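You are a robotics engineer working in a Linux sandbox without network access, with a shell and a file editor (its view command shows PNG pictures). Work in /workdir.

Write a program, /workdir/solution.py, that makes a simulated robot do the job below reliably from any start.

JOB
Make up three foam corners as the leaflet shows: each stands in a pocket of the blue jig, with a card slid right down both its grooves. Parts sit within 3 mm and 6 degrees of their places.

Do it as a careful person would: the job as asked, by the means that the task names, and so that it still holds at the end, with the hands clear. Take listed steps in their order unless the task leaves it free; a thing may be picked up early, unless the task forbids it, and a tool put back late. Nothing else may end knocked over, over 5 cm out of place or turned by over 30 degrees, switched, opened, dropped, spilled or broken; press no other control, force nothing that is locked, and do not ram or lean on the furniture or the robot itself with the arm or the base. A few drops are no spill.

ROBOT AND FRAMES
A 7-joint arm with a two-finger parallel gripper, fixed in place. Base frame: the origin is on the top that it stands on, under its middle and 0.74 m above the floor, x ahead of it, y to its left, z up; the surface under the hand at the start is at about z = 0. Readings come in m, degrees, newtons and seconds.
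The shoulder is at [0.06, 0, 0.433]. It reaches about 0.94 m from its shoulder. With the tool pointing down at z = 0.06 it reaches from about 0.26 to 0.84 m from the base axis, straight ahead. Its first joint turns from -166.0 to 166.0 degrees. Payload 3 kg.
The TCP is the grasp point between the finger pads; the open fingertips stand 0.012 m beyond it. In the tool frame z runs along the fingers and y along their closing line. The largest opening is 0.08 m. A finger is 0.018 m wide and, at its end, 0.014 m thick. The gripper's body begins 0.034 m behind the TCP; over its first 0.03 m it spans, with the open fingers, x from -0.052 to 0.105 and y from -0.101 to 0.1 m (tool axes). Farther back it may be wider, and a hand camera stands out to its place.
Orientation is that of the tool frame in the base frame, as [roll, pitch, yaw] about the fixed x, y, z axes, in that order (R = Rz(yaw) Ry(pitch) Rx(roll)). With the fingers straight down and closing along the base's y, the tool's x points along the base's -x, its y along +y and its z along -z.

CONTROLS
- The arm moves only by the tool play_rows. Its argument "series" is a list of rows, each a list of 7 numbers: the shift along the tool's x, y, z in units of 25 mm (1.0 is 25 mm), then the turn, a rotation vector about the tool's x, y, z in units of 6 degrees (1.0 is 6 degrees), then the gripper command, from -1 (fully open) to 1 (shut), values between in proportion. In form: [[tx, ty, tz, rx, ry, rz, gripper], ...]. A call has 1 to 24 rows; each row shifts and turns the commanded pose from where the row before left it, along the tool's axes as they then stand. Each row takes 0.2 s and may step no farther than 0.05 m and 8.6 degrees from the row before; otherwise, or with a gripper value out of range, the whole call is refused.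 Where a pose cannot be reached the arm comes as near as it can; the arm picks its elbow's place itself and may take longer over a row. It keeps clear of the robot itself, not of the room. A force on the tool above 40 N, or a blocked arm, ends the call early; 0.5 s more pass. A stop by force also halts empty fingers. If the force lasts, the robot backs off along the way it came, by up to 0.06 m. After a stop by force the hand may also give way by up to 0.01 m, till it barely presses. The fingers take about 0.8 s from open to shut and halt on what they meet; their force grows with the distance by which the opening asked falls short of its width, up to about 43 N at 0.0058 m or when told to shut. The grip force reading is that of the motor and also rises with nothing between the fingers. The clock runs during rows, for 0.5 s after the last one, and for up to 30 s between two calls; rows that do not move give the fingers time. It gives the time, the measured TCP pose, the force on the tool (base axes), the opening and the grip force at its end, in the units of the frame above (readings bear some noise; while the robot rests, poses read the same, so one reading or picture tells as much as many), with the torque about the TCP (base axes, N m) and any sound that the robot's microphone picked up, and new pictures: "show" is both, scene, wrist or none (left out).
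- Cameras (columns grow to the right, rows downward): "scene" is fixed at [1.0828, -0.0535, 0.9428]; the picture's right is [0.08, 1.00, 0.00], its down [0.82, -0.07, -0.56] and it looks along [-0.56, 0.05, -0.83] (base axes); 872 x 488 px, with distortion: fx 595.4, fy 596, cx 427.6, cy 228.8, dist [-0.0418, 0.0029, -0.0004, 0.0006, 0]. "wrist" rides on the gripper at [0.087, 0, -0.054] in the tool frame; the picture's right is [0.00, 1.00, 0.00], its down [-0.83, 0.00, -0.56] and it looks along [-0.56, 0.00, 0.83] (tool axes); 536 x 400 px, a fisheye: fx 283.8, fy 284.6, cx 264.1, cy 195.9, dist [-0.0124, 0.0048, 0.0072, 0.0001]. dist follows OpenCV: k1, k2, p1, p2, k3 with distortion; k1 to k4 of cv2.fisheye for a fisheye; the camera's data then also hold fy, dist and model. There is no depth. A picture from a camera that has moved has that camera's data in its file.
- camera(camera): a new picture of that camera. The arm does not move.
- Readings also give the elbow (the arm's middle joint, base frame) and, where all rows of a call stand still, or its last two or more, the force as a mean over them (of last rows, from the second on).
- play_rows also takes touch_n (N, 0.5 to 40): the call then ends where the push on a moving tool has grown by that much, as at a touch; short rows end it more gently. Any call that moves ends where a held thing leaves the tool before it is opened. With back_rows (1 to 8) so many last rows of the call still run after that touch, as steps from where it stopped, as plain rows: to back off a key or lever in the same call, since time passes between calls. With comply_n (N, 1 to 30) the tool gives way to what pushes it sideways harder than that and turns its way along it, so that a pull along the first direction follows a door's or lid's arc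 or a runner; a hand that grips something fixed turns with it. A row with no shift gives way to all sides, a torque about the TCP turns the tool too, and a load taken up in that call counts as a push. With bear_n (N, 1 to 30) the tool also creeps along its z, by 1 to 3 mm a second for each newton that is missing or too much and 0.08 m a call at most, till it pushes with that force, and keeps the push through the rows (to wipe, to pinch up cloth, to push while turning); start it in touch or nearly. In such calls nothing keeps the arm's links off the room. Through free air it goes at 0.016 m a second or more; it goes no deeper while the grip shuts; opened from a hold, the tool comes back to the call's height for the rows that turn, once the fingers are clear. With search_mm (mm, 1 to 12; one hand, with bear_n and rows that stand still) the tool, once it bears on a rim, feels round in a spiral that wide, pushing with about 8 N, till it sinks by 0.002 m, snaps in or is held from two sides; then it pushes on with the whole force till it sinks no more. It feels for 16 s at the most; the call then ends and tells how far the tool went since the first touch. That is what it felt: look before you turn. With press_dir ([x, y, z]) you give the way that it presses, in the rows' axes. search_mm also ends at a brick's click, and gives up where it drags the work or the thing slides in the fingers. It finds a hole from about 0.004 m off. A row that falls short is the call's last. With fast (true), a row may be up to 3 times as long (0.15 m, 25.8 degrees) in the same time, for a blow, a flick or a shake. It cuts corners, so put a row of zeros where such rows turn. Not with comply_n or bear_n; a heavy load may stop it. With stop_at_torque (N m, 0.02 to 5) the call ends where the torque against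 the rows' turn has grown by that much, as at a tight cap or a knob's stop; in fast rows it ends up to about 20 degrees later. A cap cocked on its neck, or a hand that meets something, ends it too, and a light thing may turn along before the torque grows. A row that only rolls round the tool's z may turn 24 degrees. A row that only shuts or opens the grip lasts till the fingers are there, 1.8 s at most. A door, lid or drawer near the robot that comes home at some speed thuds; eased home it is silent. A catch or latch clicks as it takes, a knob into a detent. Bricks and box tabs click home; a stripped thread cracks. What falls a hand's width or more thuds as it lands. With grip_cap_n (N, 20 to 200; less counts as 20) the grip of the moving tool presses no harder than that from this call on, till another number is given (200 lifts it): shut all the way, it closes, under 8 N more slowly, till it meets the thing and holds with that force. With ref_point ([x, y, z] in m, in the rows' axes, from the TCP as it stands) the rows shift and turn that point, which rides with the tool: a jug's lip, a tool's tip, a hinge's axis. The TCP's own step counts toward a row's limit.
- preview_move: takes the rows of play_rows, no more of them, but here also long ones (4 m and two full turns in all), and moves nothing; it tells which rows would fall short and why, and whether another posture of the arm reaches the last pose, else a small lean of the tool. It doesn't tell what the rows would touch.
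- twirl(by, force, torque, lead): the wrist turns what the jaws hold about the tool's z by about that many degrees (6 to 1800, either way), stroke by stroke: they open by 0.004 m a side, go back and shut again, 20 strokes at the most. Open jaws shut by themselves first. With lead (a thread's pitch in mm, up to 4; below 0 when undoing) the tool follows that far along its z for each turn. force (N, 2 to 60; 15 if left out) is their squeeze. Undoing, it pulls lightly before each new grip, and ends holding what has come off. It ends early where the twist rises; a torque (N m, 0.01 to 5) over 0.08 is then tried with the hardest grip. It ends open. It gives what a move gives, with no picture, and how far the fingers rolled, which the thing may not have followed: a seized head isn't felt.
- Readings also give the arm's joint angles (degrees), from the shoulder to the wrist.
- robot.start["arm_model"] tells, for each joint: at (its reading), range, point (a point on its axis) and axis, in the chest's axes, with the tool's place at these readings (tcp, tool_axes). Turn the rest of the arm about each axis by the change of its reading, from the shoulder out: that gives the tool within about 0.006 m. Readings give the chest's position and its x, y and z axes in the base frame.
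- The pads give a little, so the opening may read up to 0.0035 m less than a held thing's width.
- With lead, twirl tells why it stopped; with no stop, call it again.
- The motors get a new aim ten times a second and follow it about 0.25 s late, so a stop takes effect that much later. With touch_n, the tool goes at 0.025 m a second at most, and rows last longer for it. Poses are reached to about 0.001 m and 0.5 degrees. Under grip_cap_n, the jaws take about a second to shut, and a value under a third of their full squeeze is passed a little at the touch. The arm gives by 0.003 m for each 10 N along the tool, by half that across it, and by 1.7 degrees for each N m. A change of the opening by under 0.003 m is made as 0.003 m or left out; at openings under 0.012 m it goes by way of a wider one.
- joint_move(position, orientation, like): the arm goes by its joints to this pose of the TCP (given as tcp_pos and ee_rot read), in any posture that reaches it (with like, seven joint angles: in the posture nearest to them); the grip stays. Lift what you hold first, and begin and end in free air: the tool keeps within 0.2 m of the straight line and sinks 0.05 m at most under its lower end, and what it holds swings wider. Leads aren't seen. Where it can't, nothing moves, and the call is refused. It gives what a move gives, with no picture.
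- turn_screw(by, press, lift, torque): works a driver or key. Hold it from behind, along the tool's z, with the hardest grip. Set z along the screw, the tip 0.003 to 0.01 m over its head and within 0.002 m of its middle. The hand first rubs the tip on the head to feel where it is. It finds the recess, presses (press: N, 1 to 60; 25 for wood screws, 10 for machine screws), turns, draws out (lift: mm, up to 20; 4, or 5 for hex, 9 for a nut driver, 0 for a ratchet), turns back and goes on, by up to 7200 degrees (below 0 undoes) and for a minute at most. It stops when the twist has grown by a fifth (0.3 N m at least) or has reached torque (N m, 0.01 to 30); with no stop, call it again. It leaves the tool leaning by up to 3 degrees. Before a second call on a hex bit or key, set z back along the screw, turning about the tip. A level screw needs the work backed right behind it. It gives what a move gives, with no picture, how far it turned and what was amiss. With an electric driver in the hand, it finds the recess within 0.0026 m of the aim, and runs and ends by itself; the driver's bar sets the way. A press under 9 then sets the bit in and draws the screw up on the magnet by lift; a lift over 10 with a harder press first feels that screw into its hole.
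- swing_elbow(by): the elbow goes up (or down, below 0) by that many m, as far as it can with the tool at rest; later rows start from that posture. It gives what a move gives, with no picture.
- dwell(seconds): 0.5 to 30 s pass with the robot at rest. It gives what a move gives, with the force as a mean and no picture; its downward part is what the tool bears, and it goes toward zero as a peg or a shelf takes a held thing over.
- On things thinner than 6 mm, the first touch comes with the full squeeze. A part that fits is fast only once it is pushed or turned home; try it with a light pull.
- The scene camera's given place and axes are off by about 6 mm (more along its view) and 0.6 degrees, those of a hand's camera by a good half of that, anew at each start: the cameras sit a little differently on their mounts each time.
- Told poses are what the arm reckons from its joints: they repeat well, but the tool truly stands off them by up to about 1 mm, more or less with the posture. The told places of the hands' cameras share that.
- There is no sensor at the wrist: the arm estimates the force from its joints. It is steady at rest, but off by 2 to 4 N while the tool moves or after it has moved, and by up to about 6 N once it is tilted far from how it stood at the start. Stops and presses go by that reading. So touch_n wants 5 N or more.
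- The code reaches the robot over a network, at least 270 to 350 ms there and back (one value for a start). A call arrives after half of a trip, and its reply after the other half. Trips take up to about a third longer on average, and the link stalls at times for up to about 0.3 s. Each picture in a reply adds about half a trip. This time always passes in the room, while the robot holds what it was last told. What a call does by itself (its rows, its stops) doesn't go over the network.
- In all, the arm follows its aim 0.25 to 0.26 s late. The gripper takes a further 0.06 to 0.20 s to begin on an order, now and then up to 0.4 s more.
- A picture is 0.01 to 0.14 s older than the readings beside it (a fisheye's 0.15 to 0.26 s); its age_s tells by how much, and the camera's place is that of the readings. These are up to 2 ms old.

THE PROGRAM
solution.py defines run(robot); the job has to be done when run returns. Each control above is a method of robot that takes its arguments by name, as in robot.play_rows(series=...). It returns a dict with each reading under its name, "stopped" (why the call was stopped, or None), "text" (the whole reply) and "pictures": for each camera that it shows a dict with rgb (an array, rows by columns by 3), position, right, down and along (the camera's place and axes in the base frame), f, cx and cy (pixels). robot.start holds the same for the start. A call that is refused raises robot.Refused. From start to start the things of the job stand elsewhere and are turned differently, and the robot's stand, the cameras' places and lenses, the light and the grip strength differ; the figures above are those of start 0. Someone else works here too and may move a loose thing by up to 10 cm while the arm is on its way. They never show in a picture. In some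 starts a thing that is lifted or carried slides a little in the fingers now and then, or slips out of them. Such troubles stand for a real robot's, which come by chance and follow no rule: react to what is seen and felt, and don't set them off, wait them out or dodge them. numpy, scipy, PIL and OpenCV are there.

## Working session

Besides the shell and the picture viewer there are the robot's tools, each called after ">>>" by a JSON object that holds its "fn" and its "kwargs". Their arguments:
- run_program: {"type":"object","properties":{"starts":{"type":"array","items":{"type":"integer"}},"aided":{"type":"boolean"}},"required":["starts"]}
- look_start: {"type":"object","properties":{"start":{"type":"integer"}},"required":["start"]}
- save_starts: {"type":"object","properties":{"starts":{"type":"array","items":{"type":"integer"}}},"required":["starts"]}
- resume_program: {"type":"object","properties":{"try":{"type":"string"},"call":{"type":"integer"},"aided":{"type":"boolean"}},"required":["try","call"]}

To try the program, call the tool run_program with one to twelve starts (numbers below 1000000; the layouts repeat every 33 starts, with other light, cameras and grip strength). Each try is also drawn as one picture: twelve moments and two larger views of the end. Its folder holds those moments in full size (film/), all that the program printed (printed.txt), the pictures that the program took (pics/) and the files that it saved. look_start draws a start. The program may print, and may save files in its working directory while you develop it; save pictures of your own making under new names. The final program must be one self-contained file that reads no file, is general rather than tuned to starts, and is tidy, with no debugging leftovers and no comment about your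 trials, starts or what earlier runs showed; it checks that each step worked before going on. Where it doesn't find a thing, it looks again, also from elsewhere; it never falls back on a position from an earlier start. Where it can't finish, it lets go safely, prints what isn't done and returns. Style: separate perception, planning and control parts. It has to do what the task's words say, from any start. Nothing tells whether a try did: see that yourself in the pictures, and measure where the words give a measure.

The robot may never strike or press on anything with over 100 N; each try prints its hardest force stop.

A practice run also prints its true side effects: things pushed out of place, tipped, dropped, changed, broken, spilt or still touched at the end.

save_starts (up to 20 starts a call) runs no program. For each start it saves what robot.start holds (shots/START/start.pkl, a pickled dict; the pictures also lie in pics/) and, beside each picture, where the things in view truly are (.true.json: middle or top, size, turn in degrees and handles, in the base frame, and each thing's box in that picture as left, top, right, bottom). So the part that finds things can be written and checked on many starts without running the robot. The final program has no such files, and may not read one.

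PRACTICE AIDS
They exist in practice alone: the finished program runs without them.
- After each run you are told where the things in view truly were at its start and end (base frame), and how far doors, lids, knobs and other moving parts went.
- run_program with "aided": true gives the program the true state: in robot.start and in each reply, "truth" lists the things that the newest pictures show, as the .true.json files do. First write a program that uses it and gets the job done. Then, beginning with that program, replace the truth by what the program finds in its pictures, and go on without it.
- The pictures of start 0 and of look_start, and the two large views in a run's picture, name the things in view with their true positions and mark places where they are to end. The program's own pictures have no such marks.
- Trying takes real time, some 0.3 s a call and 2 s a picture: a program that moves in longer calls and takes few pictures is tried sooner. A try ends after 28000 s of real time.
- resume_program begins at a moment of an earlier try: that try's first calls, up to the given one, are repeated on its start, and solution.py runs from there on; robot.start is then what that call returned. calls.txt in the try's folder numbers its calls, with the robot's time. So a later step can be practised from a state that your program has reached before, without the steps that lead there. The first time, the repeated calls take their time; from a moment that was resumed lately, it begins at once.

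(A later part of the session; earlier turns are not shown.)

```bash
cd /workdir; python3 -c "
import json, os, pickle, numpy as np
ids=sorted(int(x) for x in os.listdir('shots') if os.path.exists(f'shots/{x}/start.pkl'))
for i in ids:
    d=pickle.load(open(f'shots/{i}/start.pkl','rb'))
    t=json.load(open(f'shots/{i}/pics/000_scene.true.json'))['things']
    m=d['arm_model']
    sh=np.array(d['chest position'])+np.array(d['chest axes']).T@np.array(m['point'][0])
    s=f'{i} ch{d[\"chest position\"]} {np.round(np.degrees(np.arctan2(d[\"chest axes\"][0][1],d[\"chest axes\"][0][0])),1)} sh{np.round(sh,3)}'
    for x in t:
        if x['name']=='grooved foam corner': s+=f' F(r{np.hypot(*(np.array(x[\"centre\"])-sh)[:2]):.3f} t{x[\"tilt\"]} {x[\"foot_top_z\"]})'
    print(s)
    print('     cards tilt',[x['tilt'] for x in t if x['name'].startswith('kraft')], set(tuple(x['size']) for x in t if x['name'] in ('kraft facing card','grooved foam corner','corner jig')))
"
```

```text
0 ch[0.0001, 0.0001, 0.433] 0.0 sh[0.06  0.    0.433] F(r0.771 t0 [0.006, 0.106]) F(r0.645 t0 [0.006, 0.106]) F(r0.709 t0 [0.006, 0.106])
     cards tilt [2, 2, 2, 2, 2, 2] {(0.09, 0.09, 0.1), (0.051, 0.002, 0.082), (0.345, 0.12, 0.03)}
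1 ch[0.0001, -0.0002, 0.4329] 0.0 sh[ 0.06  -0.     0.433] F(r0.718 t0 [0.006, 0.106]) F(r0.602 t0 [0.006, 0.106]) F(r0.769 t5 [0.0, 0.11])
     cards tilt [2, 2, 2, 2, 2, 2] {(0.09, 0.09, 0.1), (0.051, 0.002, 0.082), (0.345, 0.12, 0.03)}
2 ch[-0.0001, -0.0001, 0.4329] 0.0 sh[ 0.06  -0.     0.433] F(r0.804 t0 [0.006, 0.106]) F(r0.637 t0 [0.006, 0.106]) F(r0.797 t7 [0.0, 0.11])
     cards tilt [2, 2, 2, 2, 2, 2] {(0.09, 0.09, 0.1), (0.051, 0.002, 0.082), (0.345, 0.12, 0.03)}
4 ch[0.0001, 0.0001, 0.4328] 0.0 sh[0.06  0.    0.433] F(r0.831 t7 [0.0, 0.11]) F(r0.616 t0 [0.006, 0.106]) F(r0.718 t0 [0.006, 0.106])
     cards tilt [2, 2, 2, 2, 2, 2] {(0.09, 0.09, 0.1), (0.051, 0.002, 0.082), (0.345, 0.12, 0.03)}
5 ch[0.0, 0.0001, 0.4331] 0.0 sh[0.06  0.    0.433] F(r0.844 t0 [0.006, 0.106]) F(r0.727 t0 [0.006, 0.106]) F(r0.869 t4 [0.0, 0.108])
     cards tilt [2, 2, 2, 2, 2, 2] {(0.09, 0.09, 0.1), (0.051, 0.002, 0.082), (0.345, 0.12, 0.03)}
6 ch[0.0, 0.0001, 0.4332] 0.0 sh[0.06  0.    0.433] F(r0.868 t6 [0.0, 0.109]) F(r0.663 t0 [0.006, 0.106]) F(r0.739 t0 [0.006, 0.106])
     cards tilt [2, 2, 2, 2, 2, 2] {(0.09, 0.09, 0.1), (0.051, 0.002, 0.082), (0.345, 0.12, 0.03)}
7 ch[-0.0001, -0.0001, 0.433] 0.0 sh[ 0.06  -0.     0.433] F(r0.842 t0 [0.006, 0.106]) F(r0.724 t0 [0.006, 0.106]) F(r0.874 t5 [0.0, 0.11])
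     cards tilt [2, 2, 2, 2, 2, 2] {(0.09, 0.09, 0.1), (0.051, 0.002, 0.082), (0.345, 0.12, 0.03)}
8 ch[-0.0001, 0.0001, 0.433] 0.0 sh[0.06  0.    0.433] F(r0.802 t0 [0.006, 0.106]) F(r0.699 t0 [0.006, 0.106]) F(r0.860 t7 [0.0, 0.115])
     cards tilt [2, 2, 2, 2, 2, 2] {(0.09, 0.09, 0.1), (0.051, 0.002, 0.082), (0.345, 0.12, 0.03)}
9 ch[-0.0001, -0.0001, 0.4331] 0.0 sh[ 0.06  -0.     0.433] F(r0.771 t0 [0.006, 0.106]) F(r0.674 t0 [0.006, 0.106]) F(r0.877 t6 [0.0, 0.109])
     cards tilt [2, 2, 2, 2, 2, 2] {(0.09, 0.09, 0.1), (0.051, 0.002, 0.082), (0.345, 0.12, 0.03)}
10 ch[-0.0001, -0.0, 0.4331] 0.0 sh[0.06  0.    0.433] F(r0.750 t0 [0.006, 0.106]) F(r0.636 t0 [0.006, 0.106]) F(r0.761 t7 [0.0, 0.115])
     cards tilt [2, 2, 2, 2, 2, 2] {(0.09, 0.09, 0.1), (0.051, 0.002, 0.082), (0.345, 0.12, 0.03)}
11 ch[-0.0001, -0.0, 0.433] 0.0 sh[0.06  0.    0.433] F(r0.821 t0 [0.006, 0.106]) F(r0.726 t0 [0.006, 0.106]) F(r0.858 t0 [0.006, 0.106])
     cards tilt [2, 2, 2, 2, 2, 2] {(0.09, 0.09, 0.1), (0.051, 0.002, 0.082), (0.345, 0.12, 0.03)}
12 ch[0.0002, -0.0001, 0.433] 0.0 sh[ 0.06  -0.     0.433] F(r0.863 t0 [0.006, 0.106]) F(r0.735 t0 [0.006, 0.106]) F(r0.899 t4 [-0.001, 0.107])
     cards tilt [2, 2, 2, 2, 2, 2] {(0.09, 0.09, 0.1), (0.051, 0.002, 0.082), (0.345, 0.12, 0.03)}
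13 ch[0.0001, 0.0001, 0.4331] 0.0 sh[0.06  0.    0.433] F(r0.777 t0 [0.006, 0.106]) F(r0.653 t0 [0.006, 0.106]) F(r0.787 t6 [-0.004, 0.109])
     cards tilt [2, 2, 2, 2, 2, 2] {(0.09, 0.09, 0.1), (0.051, 0.002, 0.082), (0.345, 0.12, 0.03)}
14 ch[0.0001, -0.0001, 0.4329] 0.0 sh[ 0.06  -0.     0.433] F(r0.852 t0 [0.006, 0.106]) F(r0.681 t0 [0.006, 0.106]) F(r0.794 t0 [0.006, 0.106])
     cards tilt [2, 2, 2, 2, 2, 2] {(0.09, 0.09, 0.1), (0.051, 0.002, 0.082), (0.345, 0.12, 0.03)}
15 ch[-0.0, -0.0001, 0.433] 0.0 sh[ 0.06  -0.     0.433] F(r0.831 t0 [0.006, 0.106]) F(r0.721 t0 [0.006, 0.106]) F(r0.841 t0 [0.006, 0.106])
     cards tilt [2, 2, 2, 2, 2, 2] {(0.09, 0.09, 0.1), (0.051, 0.002, 0.082), (0.345, 0.12, 0.03)}
16 ch[-0.0002, 0.0, 0.433] 0.0 sh[0.06  0.    0.433] F(r0.855 t0 [0.006, 0.106]) F(r0.739 t0 [0.006, 0.106]) F(r0.872 t5 [-0.002, 0.108])
     cards tilt [2, 2, 2, 2, 2, 2] {(0.09, 0.09, 0.1), (0.051, 0.002, 0.082), (0.345, 0.12, 0.03)}
17 ch[-0.0001, 0.0002, 0.4331] 0.0 sh[0.06  0.    0.433] F(r0.857 t0 [0.006, 0.106]) F(r0.727 t0 [0.006, 0.106]) F(r0.856 t5 [0.0, 0.111])
     cards tilt [2, 2, 2, 2, 2, 2] {(0.09, 0.09, 0.1), (0.051, 0.002, 0.082), (0.345, 0.12, 0.03)}
18 ch[0.0, 0.0001, 0.433] 0.0 sh[0.06  0.    0.433] F(r0.784 t0 [0.006, 0.106]) F(r0.663 t0 [0.006, 0.106]) F(r0.767 t0 [0.006, 0.106])
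     cards tilt [2, 2, 2, 2, 2, 2] {(0.09, 0.09, 0.1), (0.051, 0.002, 0.082), (0.345, 0.12, 0.03)}
19 ch[-0.0, 0.0001, 0.4329] 0.0 sh[0.06  0.    0.433] F(r0.844 t0 [0.006, 0.106]) F(r0.727 t0 [0.006, 0.106]) F(r0.837 t0 [0.006, 0.106])
     cards tilt [2, 2, 2, 2, 2, 2] {(0.09, 0.09, 0.1), (0.051, 0.002, 0.082), (0.345, 0.12, 0.03)}
20 ch[-0.0, -0.0, 0.433] 0.0 sh[0.06  0.    0.433] F(r0.829 t0 [0.006, 0.106]) F(r0.709 t0 [0.006, 0.106]) F(r0.834 t5 [0.0, 0.11])
     cards tilt [2, 2, 2, 2, 2, 2] {(0.09, 0.09, 0.1), (0.051, 0.002, 0.082), (0.345, 0.12, 0.03)}
21 ch[-0.0001, -0.0, 0.433] 0.0 sh[0.06  0.    0.433] F(r0.836 t5 [0.0, 0.11]) F(r0.657 t0 [0.006, 0.106]) F(r0.800 t0 [0.006, 0.106])
     cards tilt [2, 2, 2, 2, 2, 2] {(0.09, 0.09, 0.1), (0.051, 0.002, 0.082), (0.345, 0.12, 0.03)}
22 ch[0.0, -0.0, 0.4329] 0.0 sh[0.06  0.    0.433] F(r0.853 t0 [0.006, 0.106]) F(r0.733 t0 [0.006, 0.106]) F(r0.841 t0 [0.006, 0.106])
     cards tilt [2, 2, 2, 2, 2, 2] {(0.09, 0.09, 0.1), (0.051, 0.002, 0.082), (0.345, 0.12, 0.03)}
23 ch[0.0, 0.0, 0.4329] 0.0 sh[0.06  0.    0.433] F(r0.885 t0 [0.006, 0.106]) F(r0.717 t0 [0.006, 0.106]) F(r0.863 t0 [0.006, 0.106])
     cards tilt [2, 2, 2, 2, 2, 2] {(0.09, 0.09, 0.1), (0.051, 0.002, 0.082), (0.345, 0.12, 0.03)}
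24 ch[0.0001, 0.0, 0.4331] 0.0 sh[0.06  0.    0.433] F(r0.877 t5 [0.0, 0.108]) F(r0.664 t0 [0.006, 0.106]) F(r0.827 t5 [0.0, 0.111])
     cards tilt [2, 2, 2, 2, 2, 2] {(0.09, 0.09, 0.1), (0.051, 0.002, 0.082), (0.345, 0.12, 0.03)}
25 ch[-0.0002, 0.0, 0.4329] 0.0 sh[0.06  0.    0.433] F(r0.829 t0 [0.006, 0.106]) F(r0.709 t0 [0.006, 0.106]) F(r0.832 t0 [0.006, 0.106])
     cards tilt [2, 2, 2, 2, 2, 2] {(0.09, 0.09, 0.1), (0.051, 0.002, 0.082), (0.345, 0.12, 0.03)}
26 ch[0.0, -0.0, 0.4329] 0.0 sh[0.06  0.    0.433] F(r0.884 t5 [-0.002, 0.108]) F(r0.680 t0 [0.006, 0.106]) F(r0.870 t5 [0.0, 0.11])
     cards tilt [2, 2, 2, 2, 2, 2] {(0.09, 0.09, 0.1), (0.051, 0.002, 0.082), (0.345, 0.12, 0.03)}
27 ch[0.0, -0.0001, 0.4331] 0.0 sh[ 0.06  -0.     0.433] F(r0.850 t6 [0.0, 0.109]) F(r0.663 t0 [0.006, 0.106]) F(r0.775 t0 [0.006, 0.106])
     cards tilt [2, 2, 2, 2, 2, 2] {(0.09, 0.09, 0.1), (0.051, 0.002, 0.082), (0.345, 0.12, 0.03)}
28 ch[-0.0001, 0.0, 0.4329] 0.0 sh[0.06  0.    0.433] F(r0.844 t0 [0.006, 0.106]) F(r0.727 t0 [0.006, 0.106]) F(r0.845 t6 [0.0, 0.113])
     cards tilt [2, 2, 2, 2, 2, 2] {(0.09, 0.09, 0.1), (0.051, 0.002, 0.082), (0.345, 0.12, 0.03)}
29 ch[0.0, 0.0, 0.433] 0.0 sh[0.06  0.    0.433] F(r0.797 t0 [0.006, 0.106]) F(r0.681 t0 [0.006, 0.106]) F(r0.794 t0 [0.006, 0.106])
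     cards tilt [2, 2, 2, 2, 2, 2] {(0.09, 0.09, 0.1), (0.051, 0.002, 0.082), (0.345, 0.12, 0.03)}
30 ch[0.0, -0.0001, 0.4329] 0.0 sh[ 0.06  -0.     0.433] F(r0.744 t0 [0.006, 0.106]) F(r0.630 t0 [0.006, 0.106]) F(r0.743 t6 [0.0, 0.112])
     cards tilt [2, 2, 2, 2, 2, 2] {(0.09, 0.09, 0.1), (0.051, 0.002, 0.082), (0.345, 0.12, 0.03)}
31 ch[0.0, 0.0001, 0.4332] 0.0 sh[0.06  0.    0.433] F(r0.781 t0 [0.006, 0.106]) F(r0.662 t0 [0.006, 0.106]) F(r0.806 t6 [-0.002, 0.109])
     cards tilt [2, 2, 2, 2, 2, 2] {(0.09, 0.09, 0.1), (0.051, 0.002, 0.082), (0.345, 0.12, 0.03)}
32 ch[-0.0003, -0.0002, 0.433] 0.0 sh[ 0.06  -0.     0.433] F(r0.710 t0 [0.006, 0.106]) F(r0.626 t0 [0.006, 0.106]) F(r0.830 t6 [0.0, 0.11])
     cards tilt [2, 2, 2, 2, 2, 2] {(0.09, 0.09, 0.1), (0.051, 0.002, 0.082), (0.345, 0.12, 0.03)}
36 ch[0.0001, -0.0001, 0.4331] 0.0 sh[ 0.06  -0.     0.433] F(r0.818 t0 [0.006, 0.106]) F(r0.703 t0 [0.006, 0.106]) F(r0.838 t5 [0.0, 0.111])
     cards tilt [2, 2, 2, 2, 2, 2] {(0.09, 0.09, 0.1), (0.051, 0.002, 0.082), (0.345, 0.12, 0.03)}
```

>>> {"fn": "look_start", "kwargs": {"start": 26}}

```text
time: 0.0
tcp_pos: [0.2481, 0.3532, 0.2962]
ee_rot: [-179.9, 0.0, -179.7]
ft_force: [0.0, 0.0, 0.0]
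torque: [0.0, 0.0, 0.0]
gripper_width: 0.0801
grasp_force: 0.0
joint angles: [60.7, -12.1, 1.4, 154.9, 0.4, 37.3, 61.4]
elbow: [0.065, 0.0129, 0.759]
chest position: [0.0, -0.0, 0.4329]
chest axes: [[1.0, 0.0, 0.0], [0.0, 1.0, 0.0], [0.0, 0.0, 1.0]]
pictures: runs/003_start26/pics/000_scene.png, runs/003_start26/pics/000_wrist.png
```

View /workdir/runs/003_start26/pics/000_scene.png

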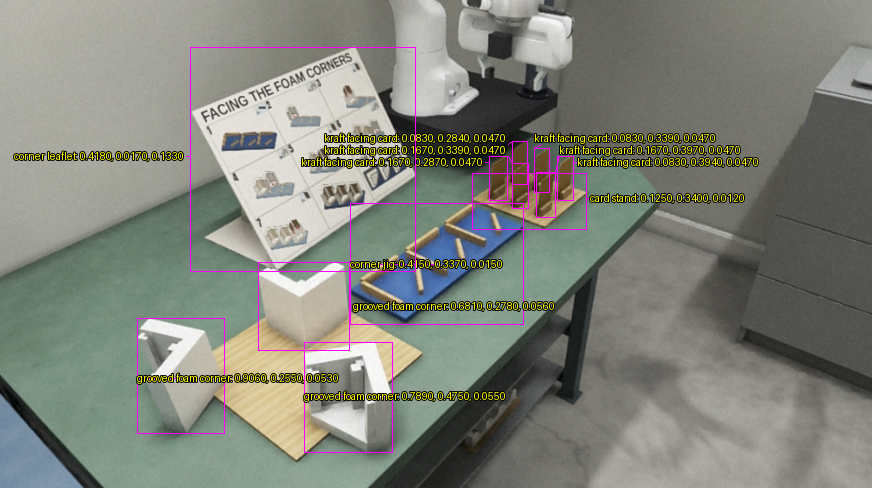

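```bash
mkdir -p /workdir/dev; cd /workdir; cat > dev/base.py <<'EOF'
import numpy as np, cv2, pickle, json, time
from scipy.spatial.transform import Rotation as Rot

def rot_of(reply): return Rot.from_euler('xyz', reply['ee_rot'], degrees=True).as_matrix()
def euler_of(R): return [float(v) for v in Rot.from_matrix(R).as_euler('xyz', degrees=True)]
def Rz(a): return Rot.from_euler('z', a, degrees=True).as_matrix()
def Ry(a): return Rot.from_euler('y', a, degrees=True).as_matrix()
def Rx(a): return Rot.from_euler('x', a, degrees=True).as_matrix()
DOWN = np.diag([-1., 1., -1.])
CAM_P = np.array([0.087, 0, -0.054])
CAM_R = np.array([[0, 1, 0], [-0.8275, 0, -0.5615], [-0.5615, 0, 0.8275]]).T

def view_pose(target, dist, az, el, roll=0):
    """tool pose with the camera looking at target along azimuth az, el degrees below level"""
    a, e = np.radians(az), np.radians(el)
    al = np.array([np.cos(a)*np.cos(e), np.sin(a)*np.cos(e), -np.sin(e)])
    R = Rz(az) @ Ry(el-55.84) @ DOWN
    c = np.array(target) - dist*al
    return c - R @ CAM_P, R

class Arm:
    def __init__(s, robot):
        s.r = robot; s.last = robot.start; s.grip = -1; s.log = []
        s.p = np.array(s.last['tcp_pos']); s.R = rot_of(s.last)
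    def take(s, rep):
        s.last = rep; s.p = np.array(rep['tcp_pos']); s.R = rot_of(rep); return rep
    def rows(s, p, R, step=0.04, turn=8.0):
        rv = Rot.from_matrix(s.R.T @ R).as_rotvec()
        n = int(max(1, np.ceil(np.linalg.norm(p-s.p)/step), np.ceil(np.degrees(np.linalg.norm(rv))/turn)))
        out = []; Rc = s.R.copy()
        for i in range(n):
            d = Rc.T @ (p - s.p)/n
            out.append([*(d/0.025), *(np.degrees(rv)/n/6), s.grip]); Rc = Rc @ Rot.from_rotvec(rv/n).as_matrix()
        return [[float(v) for v in r] for r in out]
    def move(s, p, R=None, step=0.04, **kw):
        R = s.R if R is None else R
        rows = s.rows(np.array(p, float), R, step)
        for k in range(0, len(rows), 24):
            rep = s.take(s.r.play_rows(series=rows[k:k+24], **kw))
            if rep['stopped']: print('stopped', rep['stopped']); break
        print('move err', np.round((s.p-p)*1000,1), np.round(np.degrees(Rot.from_matrix(s.R.T@R).as_rotvec()),2), rep['joint angles'], rep['ft_force'])
        return rep
    def jmove(s, p, R, **kw):
        try:
            rep = s.take(s.r.joint_move(position=[float(v) for v in p], orientation=euler_of(R), **kw))
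        except s.r.Refused as e:
            print('refused', e); return None
        print('jmove err', np.round((s.p-p)*1000,1), rep['joint angles'], rep['stopped'], rep['time'])
        return rep
    def snap(s, name, cam='wrist'):
        s.r.dwell(seconds=0.5)
        rep = s.r.camera(camera=cam)
        s.log.append(dict(name=name, cam=cam, pic=rep['pictures'][cam], p=s.p.copy(), R=s.R.copy(), truth=rep.get('truth'), keys={k:v for k,v in rep.items() if k not in('pictures','truth')}))
        pickle.dump(s.log, open('log.pkl','wb'))
        return rep
EOF
cat > dev/exp1.py <<'EOF'
def run(robot):
    a = Arm(robot)
    T = robot.start['truth']
    print(type(T), T if not isinstance(T, list) else T[:2])
    F = np.array([0.627, -0.308, 0.08]); J = np.array([0.474, -0.057, 0.01]); S = np.array([0.291, 0.115, 0.05])
    def go(tg, d, az, el, name):
        p, R = view_pose(tg, d, az, el)
        print(name, np.round(p,3))
        if a.jmove(p, R): a.snap(name)
    # leaflet
    go([0.30,-0.30,0.13], 0.30, -129, 45, 'leaf')
    a.move(a.p+[0,0,0.05])
    go(J, 0.30, -82, 75, 'jig')
    go(J, 0.20, -82, 60, 'jig')
    go(J, 0.20, 8, 60, 'jig')
    go(J, 0.20, 98, 60, 'jig')
    go(S, 0.22, 45, 70, 'cards')
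    go(S, 0.20, 135, 56, 'cards')
    go(S, 0.20, -45, 56, 'cards')
    go(S, 0.20, 0, 56, 'cards')
    for az, el in ((-30, 56), (0, 56), (-60, 56), (-30, 80), (-90, 60), (30, 60), (-30,42), (-120,70), (60,70)):
        go(F+[0,0,0.02], 0.155 if el<75 else 0.14, az, el, 'foam')
    print(a.log[-1]['keys'])
EOF
cat dev/base.py dev/exp1.py > solution.py
```

```text
(no output)
```

>>> {"fn": "run_program", "kwargs": {"starts": [0], "aided": true}}

```text
start 0: the program ran to its end; ended at 82 s after 55 calls; force stops 0; side effects: none; picture: runs/004_start0/film.png
truly, at the start (base frame, m): corner jig middle [0.474, -0.057, 0.015], turned 8.0 degrees; grooved foam corner middle [0.734, -0.375, 0.056], turned 153.0 degrees; kraft facing card middle [0.361, 0.125, 0.047], turned 135.0 degrees; kraft facing card middle [0.32, 0.084, 0.047], turned 135.0 degrees; grooved foam corner middle [0.627, -0.308, 0.056], turned -119.0 degrees; kraft facing card middle [0.283, 0.047, 0.047], turned 135.0 degrees; kraft facing card middle [0.299, 0.182, 0.047], turned 135.0 degrees; grooved foam corner middle [0.741, -0.196, 0.056], turned -64.0 degrees; kraft facing card middle [0.261, 0.143, 0.047], turned 135.0 degrees; kraft facing card middle [0.222, 0.104, 0.047], turned 135.0 degrees; corner leaflet middle [0.289, -0.316, 0.133], turned 141.0 degrees; corner board middle [0.712, -0.289, 0.003], turned 149.0 degrees; card stand middle [0.291, 0.115, 0.012], turned 135.0 degrees
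truly, at the end (base frame, m): corner jig middle [0.474, -0.057, 0.015], turned 8.0 degrees; grooved foam corner middle [0.734, -0.375, 0.056], turned 153.0 degrees; kraft facing card middle [0.361, 0.125, 0.047], turned 135.0 degrees; kraft facing card middle [0.32, 0.084, 0.047], turned 135.0 degrees; grooved foam corner middle [0.627, -0.308, 0.056], turned -119.0 degrees; kraft facing card middle [0.283, 0.047, 0.047], turned 135.0 degrees; kraft facing card middle [0.299, 0.182, 0.047], turned 135.0 degrees; grooved foam corner middle [0.741, -0.196, 0.056], turned -64.0 degrees; kraft facing card middle [0.261, 0.143, 0.047], turned 135.0 degrees; kraft facing card middle [0.222, 0.104, 0.047], turned 135.0 degrees; corner board middle [0.712, -0.289, 0.003], turned 149.0 degrees; corner leaflet middle [0.289, -0.316, 0.133], turned 141.0 degrees
<class 'list'> [{'name': 'corner jig', 'centre': [0.474, -0.057, 0.015], 'size': [0.345, 0.12, 0.03], 'yaw': 8.0, 'tilt': 0, 'foot_top_z': [0.0, 0.03]}, {'name': 'grooved foam corner', 'centre': [0.734, -0.375, 0.056], 'size': [0.09, 0.09, 0.1], 'yaw': 153.0, 'tilt': 0, 'foot_top_z': [0.006, 0.106]}]
leaf [ 0.373 -0.209  0.305]
jmove err [ 0.4 -0.3  0. ] [-89.8, -34.0, 64.6, 156.4, 28.4, 45.1, 77.8] None 4.6
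move err [-0.8  0.3  0.3] [ 0.02 -0.1   0.1 ] [-85.2, -39.8, 56.5, 153.6, 26.8, 54.7, 76.4] [-0.1, 0.5, 1.0]
jig [ 0.472 -0.044  0.22 ]
jmove err [-0.1  0.1  0.2] [-40.1, 5.5, 29.5, 148.5, 27.0, 36.1, 48.3] None 9.8
jig [ 0.472 -0.04   0.123]
jmove err [-0.3  0.  -0.2] [-13.3, 21.1, 7.3, 150.4, 8.5, 9.6, 67.2] None 13.3
jig [ 0.457 -0.059  0.123]
jmove err [-0.5 -0.3  0.2] [-41.2, 23.3, 25.1, 148.5, -39.5, 18.0, 12.6] None 17.3
jig [ 0.476 -0.074  0.123]
jmove err [-0.2 -0.2 -0. ] [-71.2, 37.7, 50.6, 142.6, -77.0, 32.7, -52.4] None 21.5
cards [0.288 0.112 0.183]
jmove err [-0.2  0.4 -0.1] [-41.8, -40.5, 91.8, 168.1, 60.4, 48.1, -56.1] None 27.4
cards [0.309 0.097 0.162]
jmove err [-0.4 -0.5 -0.2] [-68.8, -9.2, 109.3, 172.5, 62.9, 9.7, -156.9] None 32.5
cards [0.273 0.133 0.162]
jmove err [-0.   0.2 -0.3] [-2.6, 17.4, 46.4, 155.4, 134.7, -17.4, -48.4] None 37.7
cards [0.266 0.115 0.162]
jmove err [-0.2 -0.1  0.4] [-14.4, 17.6, 57.9, 160.5, 124.4, -17.7, -83.5] None 41.2
foam [ 0.627 -0.308  0.174]
jmove err [0.  0.4 0. ] [0.3, 42.8, -31.2, 103.5, 31.4, 42.6, -17.8] None 46.4
foam [ 0.627 -0.308  0.174]
jmove err [0.1 0.3 0.2] [-14.4, 38.4, -14.9, 104.7, 14.6, 38.7, -37.8] None 49.6
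foam [ 0.627 -0.308  0.174]
jmove err [0.4 0.2 0.3] [8.2, 47.2, -40.6, 102.5, 41.3, 46.3, 6.8] None 53.3
foam [ 0.656 -0.324  0.153]
jmove err [ 0.4  0.5 -0.5] [-25.6, 60.7, -5.1, 62.3, 5.0, 81.4, -1.0] None 57.9
foam [ 0.627 -0.313  0.174]
jmove err [ 0.  -0.3 -0.7] [2.1, 45.9, -35.6, 100.2, 39.2, 49.1, 36.6] None 62.5
foam [ 0.632 -0.305  0.174]
jmove err [0.4 0.3 0.1] [-44.8, 40.5, 19.0, 101.5, -23.0, 44.1, -42.9] None 67.1
foam [ 0.612 -0.299  0.172]
jmove err [ 0.4 -0.5 -0.2] [-22.1, 33.2, -5.5, 119.2, 8.2, 14.0, -3.9] None 70.7
foam [ 0.618 -0.324  0.172]
jmove err [ 0.4  0.6 -0. ] [-0.9, 45.8, -36.3, 100.8, 52.4, 53.1, 54.6] None 74.8
foam [ 0.636 -0.292  0.172]
jmove err [-0.1  0.2  0.4] [-31.9, 38.9, 8.1, 102.3, -28.3, 44.0, -64.2] None 80.3
{'stopped': None, 'text': 'taken', 'taken': ''}
```

```bash
cd /workdir; ls runs/004_start0 runs/004_start0/pics | head -30; cat > dev/mont.py <<'EOF'
import sys, pickle, cv2, numpy as np
def mont(ims, cols, out, scale=1):
    ims=[cv2.resize(i,None,fx=scale,fy=scale,interpolation=cv2.INTER_CUBIC) for i in ims]
    h=max(i.shape[0] for i in ims); w=max(i.shape[1] for i in ims)
    ims=[cv2.copyMakeBorder(i,0,h-i.shape[0],0,w-i.shape[1],0) for i in ims]
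    while len(ims)%cols: ims.append(ims[0]*0)
    cv2.imwrite(out,np.vstack([np.hstack(ims[j:j+cols]) for j in range(0,len(ims),cols)]))
if __name__=='__main__':
    L=pickle.load(open(sys.argv[1],'rb')); idx=eval(sys.argv[2]); ims=[]
    crop=eval(sys.argv[5]) if len(sys.argv)>5 else None
    for i in idx:
        im=L[i]['pic']['rgb'][:,:,::-1].copy()
        if crop: im=im[crop[1]:crop[3],crop[0]:crop[2]].copy()
        cv2.putText(im,str(i)+' '+L[i]['name'],(5,15),0,0.45,(0,0,255),1); ims.append(im)
    mont(ims,int(sys.argv[3]),'tmp/a.png',float(sys.argv[4]))
EOF
python3 dev/mont.py runs/004_start0/log.pkl "[0]" 1 2.5; cp tmp/a.png tmp/b.png;  python3 dev/mont.py runs/004_start0/log.pkl "range(9,18)" 3 1.7 "(110,20,420,340)"
```

```text
runs/004_start0:
calls.txt
film
film.png
log.pkl
pics
printed.txt
solution.py

runs/004_start0/pics:
000_scene.json
000_scene.png
000_wrist.json
000_wrist.png
004_wrist.json
004_wrist.png
009_wrist.json
009_wrist.png
012_wrist.json
012_wrist.png
016_wrist.json
016_wrist.png
020_wrist.json
020_wrist.png
024_wrist.json
024_wrist.png
028_wrist.json
028_wrist.png
032_wrist.json
032_wrist.png
```

View /workdir/tmp/b.png

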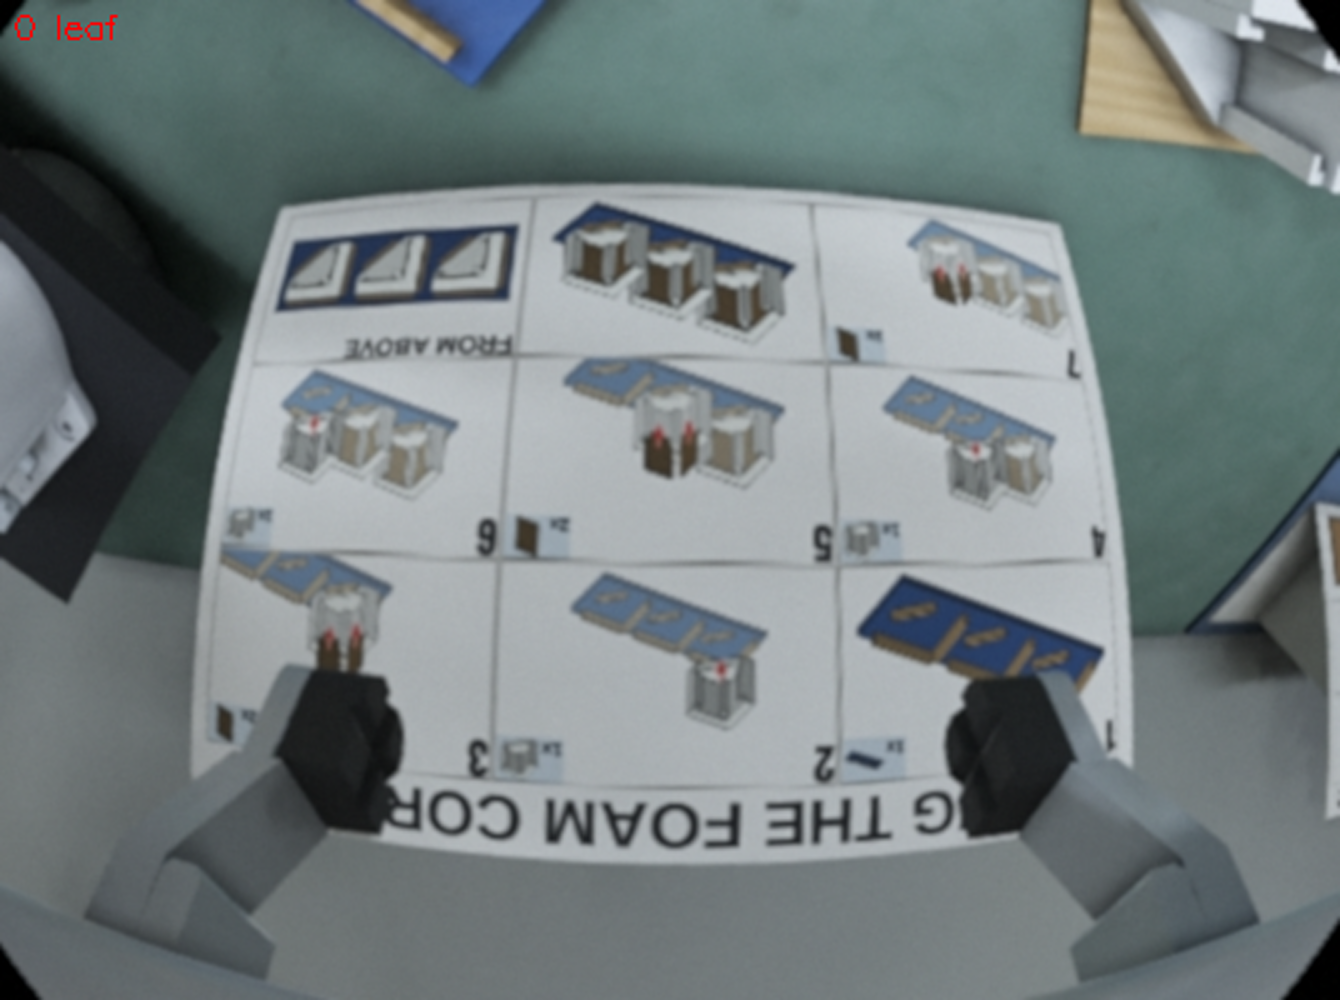

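View /workdir/tmp/a.png

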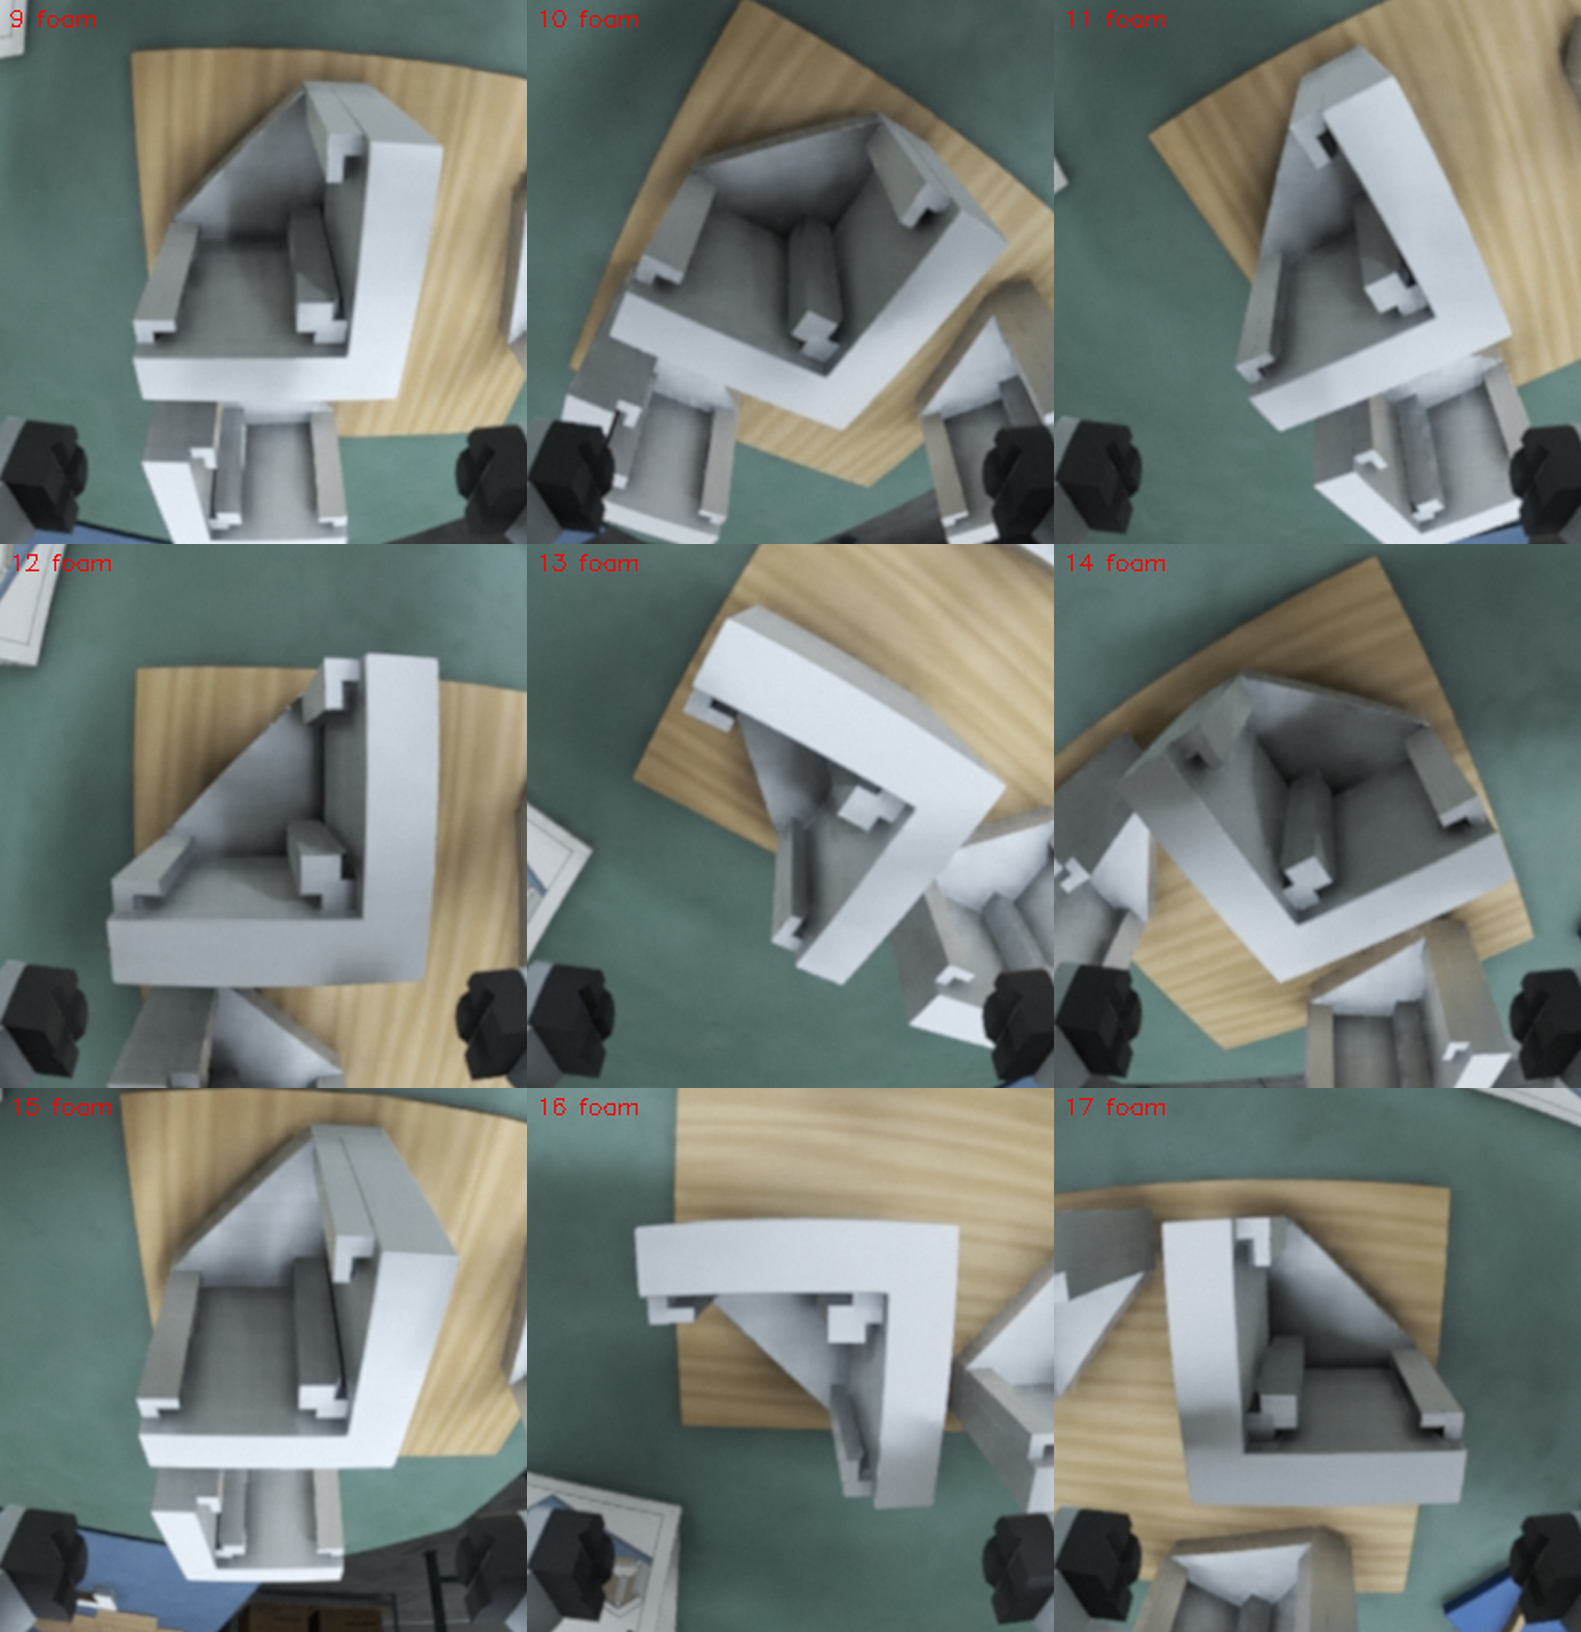

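```bash
cd /workdir; python3 dev/mont.py runs/004_start0/log.pkl "range(1,9)" 3 1.15 "(20,0,516,340)"
```

```text
(no output)
```

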